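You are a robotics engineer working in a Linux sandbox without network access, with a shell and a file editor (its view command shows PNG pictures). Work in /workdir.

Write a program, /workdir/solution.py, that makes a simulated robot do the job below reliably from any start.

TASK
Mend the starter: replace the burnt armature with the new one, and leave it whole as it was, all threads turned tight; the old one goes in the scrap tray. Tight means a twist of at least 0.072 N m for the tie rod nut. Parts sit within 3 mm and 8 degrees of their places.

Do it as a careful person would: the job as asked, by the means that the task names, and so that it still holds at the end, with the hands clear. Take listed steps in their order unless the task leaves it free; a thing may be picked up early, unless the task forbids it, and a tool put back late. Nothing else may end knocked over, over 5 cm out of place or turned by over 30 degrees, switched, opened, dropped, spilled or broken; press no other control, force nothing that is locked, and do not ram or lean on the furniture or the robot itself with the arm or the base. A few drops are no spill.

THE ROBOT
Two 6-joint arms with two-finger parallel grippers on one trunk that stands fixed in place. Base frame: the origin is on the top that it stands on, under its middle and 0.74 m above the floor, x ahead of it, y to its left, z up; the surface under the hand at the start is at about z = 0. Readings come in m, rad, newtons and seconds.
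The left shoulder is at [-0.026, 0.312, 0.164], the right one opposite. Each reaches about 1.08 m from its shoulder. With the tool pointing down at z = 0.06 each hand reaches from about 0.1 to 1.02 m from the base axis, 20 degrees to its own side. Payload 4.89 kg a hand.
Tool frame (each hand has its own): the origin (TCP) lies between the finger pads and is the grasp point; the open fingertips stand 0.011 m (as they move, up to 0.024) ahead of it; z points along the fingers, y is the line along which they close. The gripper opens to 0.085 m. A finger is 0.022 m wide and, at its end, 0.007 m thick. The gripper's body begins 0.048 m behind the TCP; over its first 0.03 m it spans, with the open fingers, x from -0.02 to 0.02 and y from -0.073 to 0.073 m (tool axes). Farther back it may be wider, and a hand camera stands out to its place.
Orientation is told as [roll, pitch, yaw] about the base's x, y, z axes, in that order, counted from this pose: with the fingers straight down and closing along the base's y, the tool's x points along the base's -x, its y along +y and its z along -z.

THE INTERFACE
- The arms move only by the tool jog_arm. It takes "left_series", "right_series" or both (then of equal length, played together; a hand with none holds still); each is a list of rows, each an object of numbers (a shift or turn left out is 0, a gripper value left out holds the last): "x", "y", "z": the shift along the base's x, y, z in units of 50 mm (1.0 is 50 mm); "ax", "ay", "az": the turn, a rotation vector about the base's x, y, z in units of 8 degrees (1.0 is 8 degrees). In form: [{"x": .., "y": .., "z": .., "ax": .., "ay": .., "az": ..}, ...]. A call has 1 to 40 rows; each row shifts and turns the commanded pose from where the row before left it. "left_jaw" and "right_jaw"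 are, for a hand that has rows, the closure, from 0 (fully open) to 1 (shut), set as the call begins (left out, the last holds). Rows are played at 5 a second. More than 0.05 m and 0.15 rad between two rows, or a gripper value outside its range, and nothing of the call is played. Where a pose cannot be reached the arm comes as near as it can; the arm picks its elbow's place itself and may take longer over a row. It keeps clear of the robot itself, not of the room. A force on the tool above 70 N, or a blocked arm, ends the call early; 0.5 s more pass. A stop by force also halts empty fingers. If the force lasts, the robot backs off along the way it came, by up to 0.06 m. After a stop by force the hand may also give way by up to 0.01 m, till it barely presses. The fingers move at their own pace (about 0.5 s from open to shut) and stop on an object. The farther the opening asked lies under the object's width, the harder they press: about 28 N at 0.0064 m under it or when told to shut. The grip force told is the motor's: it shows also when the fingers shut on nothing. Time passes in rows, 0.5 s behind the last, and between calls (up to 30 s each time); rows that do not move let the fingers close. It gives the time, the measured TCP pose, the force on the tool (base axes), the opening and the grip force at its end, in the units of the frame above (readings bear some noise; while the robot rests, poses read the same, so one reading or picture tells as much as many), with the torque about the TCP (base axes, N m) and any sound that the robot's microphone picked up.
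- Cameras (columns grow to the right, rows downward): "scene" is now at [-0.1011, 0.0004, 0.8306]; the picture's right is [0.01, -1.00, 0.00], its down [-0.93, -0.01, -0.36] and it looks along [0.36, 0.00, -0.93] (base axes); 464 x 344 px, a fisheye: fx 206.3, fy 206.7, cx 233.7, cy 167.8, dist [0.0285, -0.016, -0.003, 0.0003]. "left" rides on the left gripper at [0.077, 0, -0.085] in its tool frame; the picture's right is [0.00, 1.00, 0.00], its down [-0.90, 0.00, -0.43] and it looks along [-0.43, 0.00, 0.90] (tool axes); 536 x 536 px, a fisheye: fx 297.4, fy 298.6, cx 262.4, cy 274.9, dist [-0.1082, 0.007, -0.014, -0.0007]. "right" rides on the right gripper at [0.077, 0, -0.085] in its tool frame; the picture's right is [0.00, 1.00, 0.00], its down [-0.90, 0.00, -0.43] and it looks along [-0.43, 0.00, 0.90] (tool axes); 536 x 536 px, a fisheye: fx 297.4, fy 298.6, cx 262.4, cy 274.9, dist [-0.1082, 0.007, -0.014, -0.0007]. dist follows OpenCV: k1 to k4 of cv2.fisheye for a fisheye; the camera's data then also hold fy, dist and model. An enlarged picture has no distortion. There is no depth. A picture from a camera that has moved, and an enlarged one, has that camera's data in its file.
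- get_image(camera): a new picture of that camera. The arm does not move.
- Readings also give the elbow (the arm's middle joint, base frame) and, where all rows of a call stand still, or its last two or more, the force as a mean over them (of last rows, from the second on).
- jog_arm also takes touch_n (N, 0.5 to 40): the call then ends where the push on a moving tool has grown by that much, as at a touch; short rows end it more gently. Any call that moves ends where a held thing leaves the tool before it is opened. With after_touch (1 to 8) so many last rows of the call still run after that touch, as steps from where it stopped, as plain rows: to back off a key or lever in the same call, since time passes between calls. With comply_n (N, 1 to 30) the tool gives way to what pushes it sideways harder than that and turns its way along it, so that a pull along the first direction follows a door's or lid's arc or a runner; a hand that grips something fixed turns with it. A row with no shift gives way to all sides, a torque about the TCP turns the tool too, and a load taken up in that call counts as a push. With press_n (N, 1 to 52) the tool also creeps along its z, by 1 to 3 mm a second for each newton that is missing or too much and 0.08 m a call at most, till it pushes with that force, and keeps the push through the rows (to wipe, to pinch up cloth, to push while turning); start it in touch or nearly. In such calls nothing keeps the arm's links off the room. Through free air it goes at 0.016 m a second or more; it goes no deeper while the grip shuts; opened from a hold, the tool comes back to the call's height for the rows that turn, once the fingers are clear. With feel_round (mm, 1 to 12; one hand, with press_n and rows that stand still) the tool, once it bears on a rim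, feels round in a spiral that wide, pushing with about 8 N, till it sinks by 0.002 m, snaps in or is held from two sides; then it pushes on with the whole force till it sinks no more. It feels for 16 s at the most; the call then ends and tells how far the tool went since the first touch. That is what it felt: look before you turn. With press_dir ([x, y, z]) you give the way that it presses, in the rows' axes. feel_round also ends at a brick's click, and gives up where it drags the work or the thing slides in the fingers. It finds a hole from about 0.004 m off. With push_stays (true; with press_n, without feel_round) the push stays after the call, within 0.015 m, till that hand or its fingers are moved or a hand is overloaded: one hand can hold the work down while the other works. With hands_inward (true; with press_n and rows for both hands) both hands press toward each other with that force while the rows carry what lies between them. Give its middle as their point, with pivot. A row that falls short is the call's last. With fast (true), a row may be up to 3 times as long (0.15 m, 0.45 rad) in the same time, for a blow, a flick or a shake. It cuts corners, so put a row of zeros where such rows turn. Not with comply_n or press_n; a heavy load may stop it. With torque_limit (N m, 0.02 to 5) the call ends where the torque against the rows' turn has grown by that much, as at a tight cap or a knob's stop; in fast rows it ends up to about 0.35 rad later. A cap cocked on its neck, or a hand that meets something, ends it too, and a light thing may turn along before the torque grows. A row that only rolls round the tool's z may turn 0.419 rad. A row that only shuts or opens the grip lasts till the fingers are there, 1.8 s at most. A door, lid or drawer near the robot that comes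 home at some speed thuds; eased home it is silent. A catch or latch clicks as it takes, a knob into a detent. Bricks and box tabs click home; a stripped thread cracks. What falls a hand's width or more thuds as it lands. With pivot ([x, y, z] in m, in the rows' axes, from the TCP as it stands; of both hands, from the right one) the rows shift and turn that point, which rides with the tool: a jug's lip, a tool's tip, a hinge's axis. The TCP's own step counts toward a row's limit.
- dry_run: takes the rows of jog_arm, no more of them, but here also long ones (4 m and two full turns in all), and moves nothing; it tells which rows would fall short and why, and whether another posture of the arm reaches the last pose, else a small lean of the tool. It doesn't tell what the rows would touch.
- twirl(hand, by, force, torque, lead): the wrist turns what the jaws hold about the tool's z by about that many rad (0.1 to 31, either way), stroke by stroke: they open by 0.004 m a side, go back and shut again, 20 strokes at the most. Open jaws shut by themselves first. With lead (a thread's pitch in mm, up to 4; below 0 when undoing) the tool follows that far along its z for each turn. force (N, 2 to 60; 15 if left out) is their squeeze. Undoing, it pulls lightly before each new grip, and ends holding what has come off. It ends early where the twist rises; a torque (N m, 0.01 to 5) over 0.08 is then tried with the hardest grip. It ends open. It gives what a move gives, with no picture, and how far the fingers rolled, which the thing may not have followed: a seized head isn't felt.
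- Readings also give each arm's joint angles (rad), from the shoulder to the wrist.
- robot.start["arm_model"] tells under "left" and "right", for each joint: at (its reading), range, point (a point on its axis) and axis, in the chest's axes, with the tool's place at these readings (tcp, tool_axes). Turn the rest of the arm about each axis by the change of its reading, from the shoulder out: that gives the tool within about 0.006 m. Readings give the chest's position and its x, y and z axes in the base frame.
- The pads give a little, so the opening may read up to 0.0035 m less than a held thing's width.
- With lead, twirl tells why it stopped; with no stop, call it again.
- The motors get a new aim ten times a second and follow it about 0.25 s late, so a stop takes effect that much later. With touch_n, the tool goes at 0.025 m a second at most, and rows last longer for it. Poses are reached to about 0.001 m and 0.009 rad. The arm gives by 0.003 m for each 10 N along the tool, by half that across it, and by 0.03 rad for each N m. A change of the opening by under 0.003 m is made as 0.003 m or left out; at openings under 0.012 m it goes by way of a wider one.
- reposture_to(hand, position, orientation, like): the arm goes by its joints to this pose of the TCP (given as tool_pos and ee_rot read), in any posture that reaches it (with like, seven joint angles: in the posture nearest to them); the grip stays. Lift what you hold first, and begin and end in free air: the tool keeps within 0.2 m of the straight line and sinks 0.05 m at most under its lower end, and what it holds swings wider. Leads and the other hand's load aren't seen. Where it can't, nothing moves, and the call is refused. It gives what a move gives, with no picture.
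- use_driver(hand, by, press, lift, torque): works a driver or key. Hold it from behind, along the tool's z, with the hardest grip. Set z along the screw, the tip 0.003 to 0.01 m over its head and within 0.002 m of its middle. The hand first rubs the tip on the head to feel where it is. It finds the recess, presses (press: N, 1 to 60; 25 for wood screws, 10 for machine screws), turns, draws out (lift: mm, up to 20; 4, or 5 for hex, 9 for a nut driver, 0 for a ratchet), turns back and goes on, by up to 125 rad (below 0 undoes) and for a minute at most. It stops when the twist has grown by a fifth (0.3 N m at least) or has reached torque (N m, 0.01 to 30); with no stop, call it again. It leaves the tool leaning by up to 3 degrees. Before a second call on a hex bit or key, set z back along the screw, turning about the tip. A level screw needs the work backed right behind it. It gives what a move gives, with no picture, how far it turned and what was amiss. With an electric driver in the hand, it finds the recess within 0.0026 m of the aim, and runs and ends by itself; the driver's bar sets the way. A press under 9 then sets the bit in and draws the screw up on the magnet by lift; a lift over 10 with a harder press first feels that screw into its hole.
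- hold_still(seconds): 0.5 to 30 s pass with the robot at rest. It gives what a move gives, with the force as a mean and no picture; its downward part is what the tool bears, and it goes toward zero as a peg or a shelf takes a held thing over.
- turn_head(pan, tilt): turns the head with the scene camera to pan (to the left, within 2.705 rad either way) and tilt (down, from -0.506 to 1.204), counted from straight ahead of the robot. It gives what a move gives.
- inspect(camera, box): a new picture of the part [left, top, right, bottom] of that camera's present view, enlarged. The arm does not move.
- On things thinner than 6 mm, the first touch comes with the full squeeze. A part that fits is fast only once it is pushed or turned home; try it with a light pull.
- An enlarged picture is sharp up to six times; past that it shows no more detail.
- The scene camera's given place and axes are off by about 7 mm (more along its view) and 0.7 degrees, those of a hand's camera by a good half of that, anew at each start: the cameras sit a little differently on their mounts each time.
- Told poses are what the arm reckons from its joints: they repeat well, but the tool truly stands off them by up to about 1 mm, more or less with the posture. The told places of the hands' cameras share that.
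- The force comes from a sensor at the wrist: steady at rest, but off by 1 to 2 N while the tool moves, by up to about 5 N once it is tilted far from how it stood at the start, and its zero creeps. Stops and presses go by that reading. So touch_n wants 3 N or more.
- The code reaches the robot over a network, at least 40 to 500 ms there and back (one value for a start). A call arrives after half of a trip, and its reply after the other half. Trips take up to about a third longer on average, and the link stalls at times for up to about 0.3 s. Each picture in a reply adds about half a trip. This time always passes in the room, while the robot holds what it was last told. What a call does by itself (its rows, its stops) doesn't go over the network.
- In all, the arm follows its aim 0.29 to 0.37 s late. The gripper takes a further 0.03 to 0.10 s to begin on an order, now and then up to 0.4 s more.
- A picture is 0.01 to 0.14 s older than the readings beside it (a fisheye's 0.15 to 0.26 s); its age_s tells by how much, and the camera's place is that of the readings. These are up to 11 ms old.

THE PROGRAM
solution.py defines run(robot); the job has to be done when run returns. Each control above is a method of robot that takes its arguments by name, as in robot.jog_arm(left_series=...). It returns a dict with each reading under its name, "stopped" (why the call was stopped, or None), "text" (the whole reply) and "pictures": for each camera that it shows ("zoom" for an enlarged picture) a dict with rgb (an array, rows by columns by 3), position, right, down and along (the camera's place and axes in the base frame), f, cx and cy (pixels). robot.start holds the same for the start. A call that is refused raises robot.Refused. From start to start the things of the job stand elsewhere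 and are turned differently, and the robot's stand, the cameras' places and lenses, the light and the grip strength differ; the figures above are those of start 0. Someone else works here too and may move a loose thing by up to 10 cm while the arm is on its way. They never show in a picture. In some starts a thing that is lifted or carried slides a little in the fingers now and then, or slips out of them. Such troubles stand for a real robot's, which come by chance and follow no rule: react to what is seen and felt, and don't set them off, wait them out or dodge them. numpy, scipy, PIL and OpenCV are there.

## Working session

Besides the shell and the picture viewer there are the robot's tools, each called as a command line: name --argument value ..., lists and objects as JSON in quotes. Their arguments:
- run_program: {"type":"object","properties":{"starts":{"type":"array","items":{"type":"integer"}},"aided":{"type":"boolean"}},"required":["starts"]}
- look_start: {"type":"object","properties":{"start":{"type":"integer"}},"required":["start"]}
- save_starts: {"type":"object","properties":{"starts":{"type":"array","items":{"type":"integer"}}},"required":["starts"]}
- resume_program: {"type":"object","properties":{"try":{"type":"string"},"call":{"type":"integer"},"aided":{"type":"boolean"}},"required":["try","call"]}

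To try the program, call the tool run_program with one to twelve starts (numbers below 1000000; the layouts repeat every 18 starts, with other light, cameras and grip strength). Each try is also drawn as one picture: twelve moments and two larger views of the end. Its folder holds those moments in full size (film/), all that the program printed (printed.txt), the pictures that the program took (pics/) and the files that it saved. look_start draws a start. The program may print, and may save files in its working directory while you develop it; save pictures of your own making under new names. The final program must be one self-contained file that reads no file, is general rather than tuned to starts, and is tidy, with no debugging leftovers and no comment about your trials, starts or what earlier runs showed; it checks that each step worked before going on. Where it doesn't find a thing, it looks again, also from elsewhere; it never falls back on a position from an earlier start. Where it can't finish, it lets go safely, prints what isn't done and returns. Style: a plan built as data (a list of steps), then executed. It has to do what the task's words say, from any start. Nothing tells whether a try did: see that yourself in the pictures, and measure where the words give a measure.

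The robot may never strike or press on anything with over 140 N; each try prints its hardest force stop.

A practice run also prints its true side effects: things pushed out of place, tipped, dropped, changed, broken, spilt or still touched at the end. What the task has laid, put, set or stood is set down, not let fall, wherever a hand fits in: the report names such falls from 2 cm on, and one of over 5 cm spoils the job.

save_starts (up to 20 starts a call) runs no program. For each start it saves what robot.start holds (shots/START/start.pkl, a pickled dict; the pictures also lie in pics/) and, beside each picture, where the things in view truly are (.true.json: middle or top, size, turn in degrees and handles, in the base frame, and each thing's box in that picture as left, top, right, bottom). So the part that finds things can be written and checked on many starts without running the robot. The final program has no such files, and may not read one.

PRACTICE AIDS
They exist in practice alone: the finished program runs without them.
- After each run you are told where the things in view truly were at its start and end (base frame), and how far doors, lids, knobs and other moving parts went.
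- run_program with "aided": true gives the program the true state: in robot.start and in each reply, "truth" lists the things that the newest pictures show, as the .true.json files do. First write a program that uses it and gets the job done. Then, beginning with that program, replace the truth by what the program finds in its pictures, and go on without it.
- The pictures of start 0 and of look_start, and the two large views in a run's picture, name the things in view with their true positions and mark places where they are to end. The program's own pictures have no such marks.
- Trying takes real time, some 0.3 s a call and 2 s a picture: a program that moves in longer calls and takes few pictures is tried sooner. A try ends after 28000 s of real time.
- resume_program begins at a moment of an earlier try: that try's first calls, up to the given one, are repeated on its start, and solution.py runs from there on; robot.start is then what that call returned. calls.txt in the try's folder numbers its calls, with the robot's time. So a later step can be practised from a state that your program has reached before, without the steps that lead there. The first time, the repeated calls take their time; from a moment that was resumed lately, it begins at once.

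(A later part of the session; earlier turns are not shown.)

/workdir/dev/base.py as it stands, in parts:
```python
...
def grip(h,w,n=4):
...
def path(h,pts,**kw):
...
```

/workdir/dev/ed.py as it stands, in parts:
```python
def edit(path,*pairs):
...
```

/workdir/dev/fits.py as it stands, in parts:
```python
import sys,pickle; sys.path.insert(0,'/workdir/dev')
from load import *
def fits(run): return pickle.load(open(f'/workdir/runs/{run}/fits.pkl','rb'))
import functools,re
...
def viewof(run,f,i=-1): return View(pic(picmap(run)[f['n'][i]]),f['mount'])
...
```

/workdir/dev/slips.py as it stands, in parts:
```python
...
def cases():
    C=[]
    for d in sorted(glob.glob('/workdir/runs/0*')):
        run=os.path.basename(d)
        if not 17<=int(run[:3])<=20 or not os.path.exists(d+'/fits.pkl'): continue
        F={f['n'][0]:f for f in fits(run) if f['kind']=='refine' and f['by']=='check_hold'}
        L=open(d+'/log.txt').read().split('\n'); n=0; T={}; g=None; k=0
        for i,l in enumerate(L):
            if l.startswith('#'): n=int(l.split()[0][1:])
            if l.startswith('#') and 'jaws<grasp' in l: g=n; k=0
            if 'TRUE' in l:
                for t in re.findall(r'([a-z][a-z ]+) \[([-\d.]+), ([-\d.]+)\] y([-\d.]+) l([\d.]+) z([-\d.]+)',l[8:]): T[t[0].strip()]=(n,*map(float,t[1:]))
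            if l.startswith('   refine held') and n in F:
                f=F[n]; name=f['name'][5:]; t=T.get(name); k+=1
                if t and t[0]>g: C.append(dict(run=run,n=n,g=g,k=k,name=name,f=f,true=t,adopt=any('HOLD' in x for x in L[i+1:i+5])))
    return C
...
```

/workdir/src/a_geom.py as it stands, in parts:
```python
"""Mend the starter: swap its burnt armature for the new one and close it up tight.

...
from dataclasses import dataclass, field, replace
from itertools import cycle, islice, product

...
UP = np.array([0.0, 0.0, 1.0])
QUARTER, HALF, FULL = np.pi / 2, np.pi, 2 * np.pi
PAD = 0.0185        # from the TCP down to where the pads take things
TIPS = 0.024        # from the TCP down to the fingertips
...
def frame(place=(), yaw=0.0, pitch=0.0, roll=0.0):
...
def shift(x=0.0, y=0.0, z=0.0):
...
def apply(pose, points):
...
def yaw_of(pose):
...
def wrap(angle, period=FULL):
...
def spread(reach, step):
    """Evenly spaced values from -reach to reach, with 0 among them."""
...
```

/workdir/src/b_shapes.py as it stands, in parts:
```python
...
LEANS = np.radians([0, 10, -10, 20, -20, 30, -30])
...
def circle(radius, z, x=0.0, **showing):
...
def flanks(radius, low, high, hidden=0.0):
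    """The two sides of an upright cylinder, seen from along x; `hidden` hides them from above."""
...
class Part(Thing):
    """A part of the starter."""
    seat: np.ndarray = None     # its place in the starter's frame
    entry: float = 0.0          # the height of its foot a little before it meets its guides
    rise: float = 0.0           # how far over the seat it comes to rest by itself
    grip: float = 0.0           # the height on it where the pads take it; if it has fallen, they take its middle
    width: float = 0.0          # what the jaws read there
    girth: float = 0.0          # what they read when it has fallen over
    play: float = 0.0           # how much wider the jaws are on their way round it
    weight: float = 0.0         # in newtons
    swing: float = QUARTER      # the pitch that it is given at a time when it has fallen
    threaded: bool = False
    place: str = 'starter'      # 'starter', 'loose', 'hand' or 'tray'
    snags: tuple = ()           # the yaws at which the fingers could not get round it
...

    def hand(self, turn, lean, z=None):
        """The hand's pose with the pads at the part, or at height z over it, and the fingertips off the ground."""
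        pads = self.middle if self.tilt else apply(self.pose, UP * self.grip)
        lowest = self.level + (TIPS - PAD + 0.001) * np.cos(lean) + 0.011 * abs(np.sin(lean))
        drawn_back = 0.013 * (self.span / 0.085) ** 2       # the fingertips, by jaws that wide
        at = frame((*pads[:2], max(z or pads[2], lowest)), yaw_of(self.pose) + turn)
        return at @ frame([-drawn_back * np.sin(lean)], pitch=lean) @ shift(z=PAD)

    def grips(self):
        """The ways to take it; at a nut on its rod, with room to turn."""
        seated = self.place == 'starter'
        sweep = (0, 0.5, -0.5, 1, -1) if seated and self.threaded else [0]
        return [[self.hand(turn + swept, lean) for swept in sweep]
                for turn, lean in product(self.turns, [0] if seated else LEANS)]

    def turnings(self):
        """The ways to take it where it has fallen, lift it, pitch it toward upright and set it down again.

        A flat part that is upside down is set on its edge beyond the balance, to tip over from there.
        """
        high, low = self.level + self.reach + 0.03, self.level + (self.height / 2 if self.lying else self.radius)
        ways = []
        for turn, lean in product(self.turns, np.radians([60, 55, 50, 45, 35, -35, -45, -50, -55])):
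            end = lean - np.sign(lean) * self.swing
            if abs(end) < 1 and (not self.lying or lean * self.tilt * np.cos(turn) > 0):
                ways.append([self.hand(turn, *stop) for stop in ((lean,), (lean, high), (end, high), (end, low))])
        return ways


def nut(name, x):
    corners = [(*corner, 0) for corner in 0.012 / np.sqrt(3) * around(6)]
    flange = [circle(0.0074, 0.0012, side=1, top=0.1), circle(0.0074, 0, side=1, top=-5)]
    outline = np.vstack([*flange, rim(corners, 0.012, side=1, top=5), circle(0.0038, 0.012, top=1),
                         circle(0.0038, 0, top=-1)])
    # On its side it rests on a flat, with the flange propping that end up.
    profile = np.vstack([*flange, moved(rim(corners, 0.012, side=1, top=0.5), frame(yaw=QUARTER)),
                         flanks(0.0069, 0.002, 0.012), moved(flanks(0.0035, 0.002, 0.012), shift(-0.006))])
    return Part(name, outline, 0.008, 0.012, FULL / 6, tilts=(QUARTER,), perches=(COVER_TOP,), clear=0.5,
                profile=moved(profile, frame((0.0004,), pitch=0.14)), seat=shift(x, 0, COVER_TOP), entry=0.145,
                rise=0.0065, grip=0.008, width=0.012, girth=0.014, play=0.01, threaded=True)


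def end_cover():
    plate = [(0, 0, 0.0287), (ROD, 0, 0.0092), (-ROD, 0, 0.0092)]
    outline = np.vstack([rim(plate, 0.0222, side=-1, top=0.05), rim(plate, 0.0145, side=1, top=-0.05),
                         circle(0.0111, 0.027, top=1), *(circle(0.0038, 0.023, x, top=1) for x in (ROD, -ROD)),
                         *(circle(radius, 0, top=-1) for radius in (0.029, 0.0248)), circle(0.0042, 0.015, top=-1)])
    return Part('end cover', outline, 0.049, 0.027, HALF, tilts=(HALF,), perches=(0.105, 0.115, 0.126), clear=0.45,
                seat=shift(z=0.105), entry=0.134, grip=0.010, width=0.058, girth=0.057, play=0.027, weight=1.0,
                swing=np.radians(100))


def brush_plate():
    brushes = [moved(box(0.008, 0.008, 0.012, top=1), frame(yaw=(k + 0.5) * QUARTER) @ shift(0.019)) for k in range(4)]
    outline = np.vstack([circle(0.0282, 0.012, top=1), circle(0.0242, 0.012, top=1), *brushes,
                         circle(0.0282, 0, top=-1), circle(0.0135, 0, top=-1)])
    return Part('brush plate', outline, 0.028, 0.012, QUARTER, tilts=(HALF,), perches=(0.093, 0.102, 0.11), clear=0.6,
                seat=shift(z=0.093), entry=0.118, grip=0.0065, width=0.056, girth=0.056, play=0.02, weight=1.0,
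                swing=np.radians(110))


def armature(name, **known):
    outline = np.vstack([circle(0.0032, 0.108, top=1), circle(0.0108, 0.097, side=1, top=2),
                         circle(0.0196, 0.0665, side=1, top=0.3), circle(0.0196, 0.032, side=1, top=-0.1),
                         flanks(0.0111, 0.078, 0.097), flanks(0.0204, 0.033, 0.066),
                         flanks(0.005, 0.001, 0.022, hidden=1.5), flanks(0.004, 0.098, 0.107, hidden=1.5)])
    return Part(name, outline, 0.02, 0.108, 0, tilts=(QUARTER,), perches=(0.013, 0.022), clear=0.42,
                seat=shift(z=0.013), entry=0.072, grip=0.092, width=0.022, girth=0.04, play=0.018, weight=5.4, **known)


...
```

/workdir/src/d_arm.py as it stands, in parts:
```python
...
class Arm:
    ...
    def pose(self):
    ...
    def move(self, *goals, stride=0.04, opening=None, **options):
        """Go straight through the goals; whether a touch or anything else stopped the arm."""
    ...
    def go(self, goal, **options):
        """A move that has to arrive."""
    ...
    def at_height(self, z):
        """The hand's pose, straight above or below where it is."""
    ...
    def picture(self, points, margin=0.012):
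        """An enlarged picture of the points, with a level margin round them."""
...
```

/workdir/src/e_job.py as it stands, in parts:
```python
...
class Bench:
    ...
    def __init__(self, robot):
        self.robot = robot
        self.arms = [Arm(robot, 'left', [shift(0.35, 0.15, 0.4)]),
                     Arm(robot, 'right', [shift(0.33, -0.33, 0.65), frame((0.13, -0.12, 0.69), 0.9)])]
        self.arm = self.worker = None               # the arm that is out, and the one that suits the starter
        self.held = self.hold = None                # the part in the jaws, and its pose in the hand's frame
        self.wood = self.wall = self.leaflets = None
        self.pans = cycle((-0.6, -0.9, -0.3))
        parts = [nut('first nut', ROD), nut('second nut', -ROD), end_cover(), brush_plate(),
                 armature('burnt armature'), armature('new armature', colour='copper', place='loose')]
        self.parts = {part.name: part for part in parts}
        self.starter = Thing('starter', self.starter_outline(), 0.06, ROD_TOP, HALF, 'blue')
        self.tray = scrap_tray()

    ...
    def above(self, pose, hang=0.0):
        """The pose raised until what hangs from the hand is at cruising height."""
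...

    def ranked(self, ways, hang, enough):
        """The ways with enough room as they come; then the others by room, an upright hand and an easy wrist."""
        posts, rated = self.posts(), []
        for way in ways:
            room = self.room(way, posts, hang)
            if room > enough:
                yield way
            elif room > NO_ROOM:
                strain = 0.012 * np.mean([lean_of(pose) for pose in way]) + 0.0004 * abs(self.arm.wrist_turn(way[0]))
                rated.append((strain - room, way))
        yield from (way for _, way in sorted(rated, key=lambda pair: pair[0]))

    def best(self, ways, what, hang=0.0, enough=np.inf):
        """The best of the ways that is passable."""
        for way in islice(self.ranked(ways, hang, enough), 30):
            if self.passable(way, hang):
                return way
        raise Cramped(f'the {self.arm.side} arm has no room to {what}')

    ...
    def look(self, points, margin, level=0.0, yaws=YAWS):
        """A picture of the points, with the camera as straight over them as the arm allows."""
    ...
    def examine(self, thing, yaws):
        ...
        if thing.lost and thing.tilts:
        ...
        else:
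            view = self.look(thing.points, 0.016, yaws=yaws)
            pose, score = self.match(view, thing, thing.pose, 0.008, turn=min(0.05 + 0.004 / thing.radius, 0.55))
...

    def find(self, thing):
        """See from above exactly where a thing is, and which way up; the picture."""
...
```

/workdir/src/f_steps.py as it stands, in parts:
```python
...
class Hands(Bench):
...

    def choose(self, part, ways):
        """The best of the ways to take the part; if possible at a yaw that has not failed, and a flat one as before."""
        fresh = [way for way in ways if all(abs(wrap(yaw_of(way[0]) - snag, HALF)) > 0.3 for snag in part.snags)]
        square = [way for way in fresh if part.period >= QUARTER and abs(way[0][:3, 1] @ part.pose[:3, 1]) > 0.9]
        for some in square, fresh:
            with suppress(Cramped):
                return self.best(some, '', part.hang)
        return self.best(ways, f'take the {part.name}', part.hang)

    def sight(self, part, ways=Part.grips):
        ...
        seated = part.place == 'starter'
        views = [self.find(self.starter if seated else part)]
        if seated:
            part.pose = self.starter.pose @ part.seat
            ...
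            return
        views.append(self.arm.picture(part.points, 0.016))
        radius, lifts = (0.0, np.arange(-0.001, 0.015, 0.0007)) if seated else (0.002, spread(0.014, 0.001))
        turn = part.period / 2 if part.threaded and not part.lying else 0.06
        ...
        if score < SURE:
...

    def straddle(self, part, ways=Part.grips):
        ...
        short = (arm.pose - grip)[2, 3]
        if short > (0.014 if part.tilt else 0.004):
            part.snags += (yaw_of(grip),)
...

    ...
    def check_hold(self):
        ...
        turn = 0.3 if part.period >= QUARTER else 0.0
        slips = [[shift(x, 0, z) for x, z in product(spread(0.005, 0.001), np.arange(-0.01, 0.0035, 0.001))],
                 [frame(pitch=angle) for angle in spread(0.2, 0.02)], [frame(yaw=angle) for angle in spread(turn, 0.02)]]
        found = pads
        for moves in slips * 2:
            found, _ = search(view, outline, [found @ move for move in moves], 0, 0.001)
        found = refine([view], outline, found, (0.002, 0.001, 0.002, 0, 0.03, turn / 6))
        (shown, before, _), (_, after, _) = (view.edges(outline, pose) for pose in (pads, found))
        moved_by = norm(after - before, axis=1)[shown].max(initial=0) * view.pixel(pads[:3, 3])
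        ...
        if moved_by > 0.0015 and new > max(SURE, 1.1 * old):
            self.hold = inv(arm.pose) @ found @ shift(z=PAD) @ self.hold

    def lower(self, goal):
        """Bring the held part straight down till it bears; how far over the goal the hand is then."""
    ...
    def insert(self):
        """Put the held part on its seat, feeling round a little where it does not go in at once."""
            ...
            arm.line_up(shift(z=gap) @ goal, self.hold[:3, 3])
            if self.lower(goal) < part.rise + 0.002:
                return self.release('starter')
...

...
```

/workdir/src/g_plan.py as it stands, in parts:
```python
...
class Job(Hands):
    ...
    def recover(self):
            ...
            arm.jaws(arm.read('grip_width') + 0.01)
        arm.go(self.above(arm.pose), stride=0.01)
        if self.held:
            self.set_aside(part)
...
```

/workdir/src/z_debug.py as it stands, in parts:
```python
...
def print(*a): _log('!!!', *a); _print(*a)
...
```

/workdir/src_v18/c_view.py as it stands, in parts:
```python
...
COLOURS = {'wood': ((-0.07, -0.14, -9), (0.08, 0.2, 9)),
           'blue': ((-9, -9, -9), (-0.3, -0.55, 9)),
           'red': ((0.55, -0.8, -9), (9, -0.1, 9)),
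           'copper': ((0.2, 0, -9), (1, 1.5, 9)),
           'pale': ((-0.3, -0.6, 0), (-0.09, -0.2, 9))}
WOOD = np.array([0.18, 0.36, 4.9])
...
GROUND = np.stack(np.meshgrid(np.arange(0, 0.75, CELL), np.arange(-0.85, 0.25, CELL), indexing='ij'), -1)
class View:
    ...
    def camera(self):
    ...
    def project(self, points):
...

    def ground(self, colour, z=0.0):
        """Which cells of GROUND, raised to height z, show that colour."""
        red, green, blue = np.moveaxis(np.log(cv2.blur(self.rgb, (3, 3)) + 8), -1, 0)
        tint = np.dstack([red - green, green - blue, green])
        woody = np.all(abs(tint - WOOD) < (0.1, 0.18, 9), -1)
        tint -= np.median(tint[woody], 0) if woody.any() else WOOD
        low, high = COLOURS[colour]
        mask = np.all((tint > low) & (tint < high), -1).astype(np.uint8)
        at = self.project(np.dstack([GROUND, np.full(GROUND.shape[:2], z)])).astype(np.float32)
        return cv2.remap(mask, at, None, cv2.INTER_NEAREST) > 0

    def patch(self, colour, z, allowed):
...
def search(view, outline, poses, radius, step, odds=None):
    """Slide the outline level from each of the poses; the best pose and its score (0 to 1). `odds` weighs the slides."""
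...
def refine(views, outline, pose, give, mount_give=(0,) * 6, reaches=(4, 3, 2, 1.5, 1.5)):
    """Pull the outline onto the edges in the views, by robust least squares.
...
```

```bash
cd /workdir && cp -r src src_v19 && cat > /tmp/e2.py <<'EOF'
import sys
sys.path.insert(0,'/workdir/dev'); from ed import edit
edit('a_geom.py',("from itertools import","from functools import cached_property, partial\nfrom itertools import"))
edit('b_shapes.py',
('''    outline = np.vstack([circle(0.0032, 0.108, top=1), circle(0.0108, 0.097, side=1, top=2),
                         circle(0.0196, 0.0665, side=1, top=0.3), circle(0.0196, 0.032, side=1, top=-0.1),
                         flanks(0.0111, 0.078, 0.097), flanks(0.0204, 0.033, 0.066),
                         flanks(0.005, 0.001, 0.022, hidden=1.5), flanks(0.004, 0.098, 0.107, hidden=1.5)])
    return Part(name, outline, 0.02, 0.108, 0, tilts=(QUARTER,), perches=(0.013, 0.022), clear=0.42,
                seat=shift(z=0.013), entry=0.072, grip=0.092, width=0.022, girth=0.04, play=0.018, weight=5.4, **known)
''','''    shaft = [circle(0.0026, 0.1085, top=1), circle(0.0041, 0.1073, top=1),
             flanks(0.005, 0.001, 0.022, hidden=1.5), flanks(0.0039, 0.098, 0.107, hidden=1.5)]
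    commutator = [circle(0.0107, 0.0973, side=1, top=2), flanks(0.011, 0.078, 0.097)]
    core = [circle(0.0181, 0.0666, side=1, top=0.3), circle(0.0202, 0.0663, side=1, top=0.3),
            circle(0.0198, 0.0328, side=1, top=-0.1), flanks(0.0206, 0.033, 0.066)]
    return Part(name, np.vstack(shaft + commutator + core), 0.02, 0.108, 0, tilts=(QUARTER,), perches=(0.013, 0.022),
                clear=0.45, seat=shift(z=0.013), entry=0.072, leeway=0.008, grip=0.092, width=0.022, girth=0.04,
                play=0.018, weight=5.4, **known)
'''),
("    rise: float = 0.0           # how far over the seat it comes to rest by itself\n",
 "    leeway: float = 0.003       # how far over its seat it may seem to rest and still be on its guides\n"),
("rise=0.0065, grip","leeway=0.0085, grip"),
("swing=np.radians(110)","swing=np.radians(105)"),
("[60, 55, 50, 45, 35, -35, -45, -50, -55]","[55, 50, 45, 35, -35, -45, -50, -55]"),
('''    def hand(self, turn, lean, z=None):
''','''    def hand(self, turn, lean, z=None, aside=0.0):
'''),
('''        lowest = self.level + (TIPS - PAD + 0.001) * np.cos(lean) + 0.011 * abs(np.sin(lean))
        drawn_back = 0.013 * (self.span / 0.085) ** 2       # the fingertips, by jaws that wide
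''','''        drawn_back = 0.013 * (self.span / 0.085) ** 2       # the fingertips, by jaws that wide
        lowest = self.level + 0.001 + (TIPS - drawn_back - PAD) * np.cos(lean) + 0.011 * abs(np.sin(lean))
'''),
("frame([-drawn_back * np.sin(lean)], pitch=lean)","frame([aside - drawn_back * np.sin(lean)], pitch=lean)"),
('''        """The ways to take it; at a nut on its rod, with room to turn."""
        seated = self.place == 'starter'
        sweep = (0, 0.5, -0.5, 1, -1) if seated and self.threaded else [0]
        return [[self.hand(turn + swept, lean) for swept in sweep]
                for turn, lean in product(self.turns, [0] if seated else LEANS)]
''','''        """The ways to take it; at a nut on its rod, with room to turn."""
        if self.place == 'starter':
            sweep = (0, 0.5, -0.5, 1, -1) if self.threaded else [0]
            return [[self.hand(turn + swept, 0) for swept in sweep] for turn in self.turns]
        return [[self.hand(turn, lean, aside=aside)] for turn, lean, aside in product(self.turns, LEANS, (0, 0.006, -0.006))]

    def footprints(self, grip):
        """A table of points on the ground where the fingers come down and close for that grip."""
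        across = np.linspace(self.span / 2 + 0.005, (self.span + self.play) / 2 + 0.008, 4)
        under = frame((*apply(grip, -PAD * UP)[:2], self.level + 0.005), yaw_of(grip))
        return apply(under, [[(x, y, 0) for x in spread(0.012, 0.003)] for y in (*across, *-across)])
'''))
edit('c_view.py',
('''    def ground(self, colour, z=0.0):
        """Which cells of GROUND, raised to height z, show that colour."""
''','''    @cached_property
    def tint(self):
        """How much redder, yellower and brighter than the bench's wood each pixel is."""
'''),
('''        tint -= np.median(tint[woody], 0) if woody.any() else WOOD
        low, high = COLOURS[colour]
        mask = np.all((tint > low) & (tint < high), -1).astype(np.uint8)
        at = self.project(np.dstack([GROUND, np.full(GROUND.shape[:2], z)])).astype(np.float32)
        return cv2.remap(mask, at, None, cv2.INTER_NEAREST) > 0
''','''        return tint - (np.median(tint[woody], 0) if woody.any() else WOOD)

    def shows(self, colour, points):
        """Which of a table of points lie in the picture and show that colour."""
        at, (low, high) = self.project(points).astype(np.float32), COLOURS[colour]
        tint = cv2.remap(self.tint, at, None, cv2.INTER_NEAREST, borderValue=high)
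        return np.all((tint > low) & (tint < np.subtract(high, 1e-6)), -1)

    def ground(self, colour, z=0.0):
        """Which cells of GROUND, raised to height z, show that colour."""
        return self.shows(colour, np.dstack([GROUND, np.full(GROUND.shape[:2], z)]))
'''),
("borderValue=high)\n        return np.all((tint > low) & (tint < np.subtract(high, 1e-6)), -1)","borderValue=[np.inf] * 3)\n        return np.all((tint > low) & (tint < high), -1)"))
edit('e_job.py',
("def ranked(self, ways, hang, enough):","def ranked(self, ways, hang, enough, drawback):"),
("rated.append((strain - room, way))","rated.append((strain + drawback(way[0]) - room, way))"),
("def best(self, ways, what, hang=0.0, enough=np.inf):","def best(self, ways, what, hang=0.0, enough=np.inf, drawback=lambda pose: 0.0):"),
("self.ranked(ways, hang, enough), 30)","self.ranked(ways, hang, enough, drawback), 30)"),
("view = self.look(thing.points, 0.016, yaws=yaws)","view = self.look(thing.points, 0.022, yaws=yaws)"),
("        self.wood = self.wall = self.leaflets = None\n","        self.wood = self.wall = self.leaflets = None\n        self.surroundings = None                    # the view from above of the part that is to be taken\n"))
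edit('f_steps.py',
('''    def choose(self, part, ways):
        """The best of the ways to take the part; if possible at a yaw that has not failed, and a flat one as before."""
        fresh = [way for way in ways if all(abs(wrap(yaw_of(way[0]) - snag, HALF)) > 0.3 for snag in part.snags)]
        square = [way for way in fresh if part.period >= QUARTER and abs(way[0][:3, 1] @ part.pose[:3, 1]) > 0.9]
        for some in square, fresh:
            with suppress(Cramped):
                return self.best(some, '', part.hang)
        return self.best(ways, f'take the {part.name}', part.hang)
''','''    def drawback(self, part, grip):
        """What counts against a grip: a yaw that has failed, things under the fingers, being off centre or askew."""
        snags = sum(abs(wrap(yaw_of(grip) - snag, HALF)) < 0.3 for snag in part.snags)
        ground, view = part.footprints(grip), self.surroundings
        blocked = 1 - np.mean(view.shows('wood', ground) | view.shows('blue', ground) & (part.level > 0.005))
        blocked = blocked + 0.5 if blocked > 0.04 and grip[2, 3] < 0.05 else 0
        off_centre = norm((apply(grip, -PAD * UP) - part.middle)[:2])
        askew = part.period >= QUARTER and abs(grip[:3, 1] @ part.pose[:3, 1]) < 0.9
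        return 0.04 * snags + 0.1 * blocked + 2 * off_centre + 0.03 * askew

    def choose(self, part, ways):
        return self.best(ways, f'take the {part.name}', part.hang, drawback=partial(self.drawback, part))
'''),
('''        views = [self.find(self.starter if seated else part)]
''','''        self.surroundings = self.find(self.starter if seated else part)
'''),
('''        views.append(self.arm.picture(part.points, 0.016))
''','''        views = self.surroundings, self.arm.picture(part.points, 0.016)
'''),
("        if short > (0.014 if part.tilt else 0.004):","        if short > (part.radius / 2 if part.lying else 0.004):"),
('''        slips = [[shift(x, 0, z) for x, z in product(spread(0.005, 0.001), np.arange(-0.01, 0.0035, 0.001))],
                 [frame(pitch=angle) for angle in spread(0.2, 0.02)], [frame(yaw=angle) for angle in spread(turn, 0.02)]]
        found = pads
        for moves in slips * 2:
            found, _ = search(view, outline, [found @ move for move in moves], 0, 0.001)
        found = refine([view], outline, found, (0.002, 0.001, 0.002, 0, 0.03, turn / 6))
''','''        slips = product(np.arange(-0.01, 0.003, 0.002), spread(0.21, 0.03))
        found, _ = search(view, outline, [pads @ frame(UP * z, pitch=pitch) for z, pitch in slips], 0.004, 0.0013)
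        turns = product(spread(turn, 0.02), spread(0.015, 0.015))
        found, _ = search(view, outline, [found @ frame((), *angles) for angles in turns], 0.001, 0.001)
        found = refine([view], outline, found, (0.002, 0.001, 0.002, 0, 0.03, turn / 6))
'''),
('''            self.hold = inv(arm.pose) @ found @ shift(z=PAD) @ self.hold
''','''            # The picture tells little along its line of sight, and a part does not slide upward.
            ray = found[:3, 3] - view.camera[:3, 3]
            found = shift(*ray / ray[2] * min(0.0, (pads - found)[2, 3])) @ found
            self.hold = inv(arm.pose) @ found @ shift(z=PAD) @ self.hold
'''),
("if self.lower(goal) < part.rise + 0.002:","if self.lower(goal) < part.leeway:"))
edit('g_plan.py',
('''        arm.go(self.above(arm.pose), stride=0.01)
        if self.held:''','''        arm.move(arm.at_height(arm.pose[2, 3] + 0.015), stride=0.005)
        arm.go(self.above(arm.pose), stride=0.01)
        if self.held:'''))
EOF
python3 /tmp/e2.py && bash build.sh && cat > /tmp/t3.py <<'EOF'
import sys; sys.path.insert(0,'/workdir/dev')
from fits import *
mk={'first nut':nut('a',0),'second nut':nut('a',0),'end cover':end_cover(),'brush plate':brush_plate(),'new armature':armature('a'),'burnt armature':armature('a')}
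n=0;bad=[]
for d in sorted(glob.glob('/workdir/runs/0*')):
    run=os.path.basename(d)
    if int(run[:3])<17 or not os.path.exists(d+'/fits.pkl'): continue
    for f in fits(run):
        if f['kind']=='refine' and f['by']=='sight' and len(f['n'])==2 and f['name'] in mk:
            p=replace(mk[f['name']],pose=f['pose'],place='loose'); v=viewof(run,f,0); W=[w[0] for w in p.grips()][::21]
            if W[0][2,3]>.05: continue
            b=[1-np.mean(v.shows('wood',g)|v.shows('blue',g)&(p.level>.005)) for g in map(p.footprints,W)]; n+=1
            if max(b)>.04 and 'plate' not in f['name']: bad.append('%s#%d %s %s'%(run[1:].replace('_start','/'),f['n'][0],f['name'][-3:],np.round(b[:len(b)//2],2)))
            if run=='022_start40' and f['n'][0]==552: print(np.array([1-np.mean(v.shows('wood',p.footprints(w[0]))) for w in p.grips()]).reshape(6,7,3)[:3,:2].round(2).tolist())
print(n,len(bad)); print('; '.join(bad))
EOF
python3 /tmp/t3.py
```

```text
1562 solution.py
[[[0.01, 0.15, 0.0], [0.01, 0.15, 0.0]], [[0.29, 0.4, 0.18], [0.29, 0.4, 0.18]], [[0.25, 0.14, 0.35], [0.25, 0.14, 0.35]]]
186 22
17/6#434 nut [1. 1. 1.]; 17/6#458 nut [1. 1. 1.]; 17/6#483 nut [1. 1. 1.]; 17/6#508 nut [1. 1. 1.]; 17/6#534 nut [1. 1. 1.]; 17/6#558 nut [1. 1. 1.]; 17/6#581 nut [1. 1. 1.]; 17/9#379 ure [0.14]; 18/0#906 nut [0.71]; 18/5#447 ver [0.38]; 18/5#596 nut [0.18 0.11 0.  ]; 19/7#132 nut [0.08]; 19/7#1129 nut [0.22 0.25 0.  ]; 22/40#552 nut [0.01 0.29 0.25]; 22/40#580 nut [0.01 0.29 0.25]; 22/40#607 nut [0.03 0.31 0.25]; 22/40#630 nut [0.01 0.31 0.25]; 22/40#655 nut [0.01 0.31 0.25]; 22/40#679 nut [0.01 0.31 0.25]; 22/40#705 nut [0.01 0.31 0.25]; 22/47#490 nut [0.15 0.08 0.29]; 22/47#514 nut [0.14 0.07 0.28]
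```

```bash
cd /workdir; wc -l src/*.py; cat build.sh; cat /tmp/runmock.sh; cat dev/mock.py
```

```text
   96 src/a_geom.py
  229 src/b_shapes.py
  180 src/c_view.py
  161 src/d_arm.py
  315 src/e_job.py
  319 src/f_steps.py
  189 src/g_plan.py
   73 src/z_debug.py
 1562 total
cd /workdir; if [ "$1" = final ]; then cat src/[a-y]_*.py > solution.py; else cat src/*.py > solution.py; fi; python3 -m py_compile solution.py && wc -l solution.py; rm -rf __pycache__
cd /workdir; (OMP_NUM_THREADS=1 python3 dev/mock.py 0 1 2 3 4 5 6 7 8 > /tmp/a.txt 2>&1 & OMP_NUM_THREADS=1 python3 dev/mock.py 9 10 11 12 13 14 15 16 17 > /tmp/b.txt 2>&1; wait); cat /tmp/a.txt /tmp/b.txt | uniq | cut -c1-330
import sys,pickle,time; sys.path.insert(0,'/workdir/dev')
import load as L
from load import *
def things(k):
    T={}
    for f in glob.glob(f'/workdir/shots/{k}/pics/*.true.json'):
        for t in json.load(open(f))['things']: T.setdefault(t['name'],t)
    return T
class Mock:
    class Refused(Exception): pass
    def __init__(s,k,moveA=(0,0),moveT=(0,0)):
        s.start=pickle.load(open(f'/workdir/shots/{k}/start.pkl','rb')); s.r=dict(s.start); s.t=0; s.k=k
        T=things(k); s.T=T; S=SS[k]
        s.S=frame(S,-QUARTER)
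        t=T.get('scrap tray'); s.tray=frame(np.add(t['centre'][:2],moveT),np.radians(t['yaw'])) if t else frame((S[0]+.05,S[1]-.18),QUARTER)
        a=T.get('new armature'); s.miss=[n for n in('scrap tray','new armature','starter motor leaflet') if n not in T]
        if a is None: a=dict(centre=[S[0]-.1,S[1]+.05,.054],tilt=0)
        c=np.add(a['centre'],(*moveA,0))
        s.A=frame((*c[:2],c[2]-.054)) if a['tilt']<45 else frame(c,HALF,QUARTER)@shift(z=-.054)
        s.pose={sd:frame(s.start[sd+'_tool_pos']) for sd in('left','right')}; s.log=[]; s.target=nut('x',0)
    def reply(s,st=None):
        for sd,p in s.pose.items():
            s.r[sd+'_tool_pos']=p[:3,3].copy(); s.r[sd+'_ee_rot']=Rotation.from_matrix(p[:3,:3]).as_euler('xyz')
        s.r['stopped']=st; s.t+=.8; return dict(s.r)
    def jog_arm(s,touch_n=None,**k):
        sd='left' if 'left_series' in k else 'right'; j=s.job; rows=k[sd+'_series']; assert 1<=len(rows)<=40
        if sd+'_jaw' in k:
            w=(1-k[sd+'_jaw'])*.085; assert 0<=k[sd+'_jaw']<=1
            if w<s.target.span and not any(rows): s.r[sd+'_grip_width']=s.target.span; s.r[sd+'_gripper_force']=28
            else: s.r[sd+'_grip_width']=w; s.r[sd+'_gripper_force']=0; s.r[sd+'_moment']=[0,0,0]
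        for r in rows:
            d=np.array([r.get(a,0) for a in 'xyz'])*.05; w=np.array([r.get('a'+a,0) for a in 'xyz'])*np.radians(8)
            assert norm(d)<=.05 and norm(w)<=.15,(d,w)
            p=s.pose[sd].copy(); p[:3,3]+=d; p[:3,:3]=Rotation.from_rotvec(w).as_matrix()@p[:3,:3]; s.t+=max(.2,norm(d)/.025 if touch_n else 0)
            if w[2]<-.05 and s.r[sd+'_gripper_force']>5: s.r[sd+'_moment']=[0,0,s.r[sd+'_moment'][2]+.03]
            if touch_n and touch_n<15 and j.held and d[2]<0:
                f=p@j.hold; h=j.held
                if lean_of(f)>.4 and s.step[0]=='scrap' and not h.tilt: f=p@shift(z=-PAD); f=frame(f[:3,3]-(0,0,.086))
                elif lean_of(f)>.4 or h.tilt: q=replace(h,pose=f); f=frame((*q.middle[:2],min(q.level,apply(p,[[.011,0,-TIPS],[-.011,0,-TIPS]])[:,2].min())))
                sup=h.seat[2,3]+h.rise if apart(f,j.starter.pose@h.seat)<.004 else 0.004 if apart(f,s.tray)<.08 else 0
                if f[2,3]<sup: return s.reply('touch')
            s.pose[sd]=p
            arm=[a for a in j.arms if a.side==sd][0]
            if j.wall is not None and j.leaflets is not None and p[2,3]<.39:
                g=j.gap(arm,p,j.posts(),p[:3,3]-.02*p[:3,2])
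                if g<0.002: s.log.append((s.step,sd,round(g,3),p[:3,3].round(3)))
        return s.reply()
    def dry_run(s,**k):
        rows=list(k.values())[0]; assert len(rows)<=40,len(rows)
        assert sum(norm([r[a] for a in 'xyz']) for r in rows)*.05<4 and sum(norm([r['a'+a] for a in 'xyz']) for r in rows)*8<720
        s.t+=.3; return {'text':'ok'}
    def hold_still(s,seconds): s.t+=seconds-.5; return s.reply()
    def turn_head(s,**k): return s.reply()
    def twirl(s,hand,by,**k):
        s.t+=200
        if by<0: s.r[hand+'_grip_width']=.012; s.r[hand+'_gripper_force']=20
        return s.reply('x')
    def get_image(s,camera): return {'pictures':{'scene':s.start['pictures']['scene']}}
    def inspect(s,camera,box):
        assert 0<=box[0]<box[2]<=535 and 0<=box[1]<box[3]<=535,box
        return {'pictures':{'zoom':s.start['pictures'][camera]}}
G0=View.ground
def rect(c,size,yaw): return np.all(abs((GROUND-c[:2])@frame(yaw=np.radians(yaw))[:2,:2])<np.array(size[:2])/2,-1)
def trial(k,upset=None,seed=0,**kw):
    rng=np.random.default_rng(seed*100+k)
    m=Mock(k,**kw); j=m.job=Job(m); S=SS[k]; m.r['left_moment']=m.r['right_moment']=[0,0,0]; true={'new armature':m.A}
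    def search(view,outline,poses,*a):
        if outline is j.starter.outline: return m.S@frame(yaw=HALF),.6
        if outline is j.tray.outline: return m.tray,.6
        p=[p for p in j.parts.values() if p.outline is outline or p.profile is outline][0]; m.target=p
        if p.place=='starter': return j.starter.pose@p.seat,.6
        return true[p.name],.6
    def patch(v,c,z,al): return {'blue':m.S[:2,3],'red':m.tray[:2,3],'copper':apply(true['new armature'],UP*.054)[:2] if j.parts['new armature'].place=='loose' else None}[c]
    lf=m.T.get('starter motor leaflet') or dict(centre=[S[0]+.29,S[1]-.03,0],size=[.42,.193],yaw=90)
    ov=[f for f in sorted(glob.glob('/workdir/runs/*/pics/007_zoom.png')) if int(f.split('/')[3].split('start')[1])%18==k and int(f.split('/')[3][:3]) in (10,12,*range(16,999))][::-1]
    def ground(v,c,z=0):
        if ov and c in('wood','pale'): return G0(View(pic(ov[0])),c) if m.step==('survey',) else np.ones(GROUND.shape[:2],bool)
        leaf=rect(lf['centre'],lf['size'],lf['yaw'])
        if c=='pale': return leaf
        if c=='red': return leaf&False
        return ~(leaf|rect(m.tray[:3,3],(.17,.15),np.degrees(yaw_of(m.tray)))|rect(m.S[:3,3],(.128,.104),90)|rect(m.S[:3,3]+(.04,-.05,0),(.12,.1),90)|rect(m.S[:3,3]+(.085,.195,0),(.128,.062),90)|(GROUND[...,1]>S[1]+.31)|(GROUND[...,1]<S[1]-.33)|(norm(GROUND-(.06,-.42),axis=-1)<.13)|(GROUND[...,0]<.06))
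    L.search=search; L.refine=lambda v,o,p,*a,**k:p; View.patch=patch; View.ground=ground
    g=j.choose
    def choose(p,w): m.target=p; r=g(p,w); m.leans.append(round(np.degrees(lean_of(r[0])))); return r
    j.choose=choose; m.leans=[]; j.check_hold=lambda:None; j.starter_has_moved=lambda:False; m.ev=[]
    rel=j.release
    def release(pl):
        p=j.held; f=j.arm.pose@j.hold; t=p.tilt; rel(pl)
        if p.period>=QUARTER and p.lying: p.pose=p.resting(p.middle[:2],yaw_of(p.pose))
        if p.lying and p.tilt<0: p.pose=p.resting(p.middle[:2],yaw_of(p.pose)+HALF,QUARTER)
        true[p.name]=p.pose
        if t: m.ev.append(p.name[:3]+('T' if abs(t)!=abs(p.tilt) else 'M')+j.arm.side[0])
    j.release=release
    bst=j.best
    def best(ways,what,*a,**k):
        w=bst(ways,what,*a,**k)
        if 'tray' in what: m.trayinfo='tray room %.1f lean %.0f-%.0f'%(1e3*j.room(w,j.posts()),np.degrees(lean_of(w[0])),np.degrees(lean_of(w[-1])))
        return w
    j.best=best; m.trayinfo=''
    def calibrate(): j.arm.mount=np.zeros(6); j.starter.lost=False; j.look(j.starter.points,.06,level=.27)
    j.calibrate=calibrate
    t0=time.time(); ok=True; spots=[]
    for step,*names in PLAN:
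        m.step=(step,*names)
        if upset and step in('fit','run_down') and not (names[0]=='new armature' and m.A[2,3]>.003):
            p=j.parts[names[0]]; q=replace(p,pose=true[p.name]); true[p.name]=p.resting(q.middle[:2]+rng.normal(0,.005,2),rng.uniform(-3,3),p.tilts[-1]); p.lost=True
        if not j.carry_out(step,[j.parts[n] for n in names]): ok=False; break
        if step=='remove': spots.append(tuple((j.parts[names[0]].pose[:2,3]-S).round(2).tolist()))
    worst={}
    for st,sd,gg,p in m.log:
        if st not in worst or gg<worst[st][1]: worst[st]=(sd,gg,p)
    print(k,'OK' if ok else f'FAIL {m.step}',j.worker.side,'real' if ov else 'synth','sim %.0f cpu %.0f'%(m.t,time.time()-t0),'lean',max(m.leans,default=0),m.trayinfo,' '.join(m.ev) if upset else spots,m.miss or '',worst or '',flush=True)
if __name__=='__main__':
    for k in (map(int,sys.argv[1:]) if sys.argv[1:] else range(18)): trial(k,os.environ.get('UPSET'),int(os.environ.get('UPSET',0)))
```

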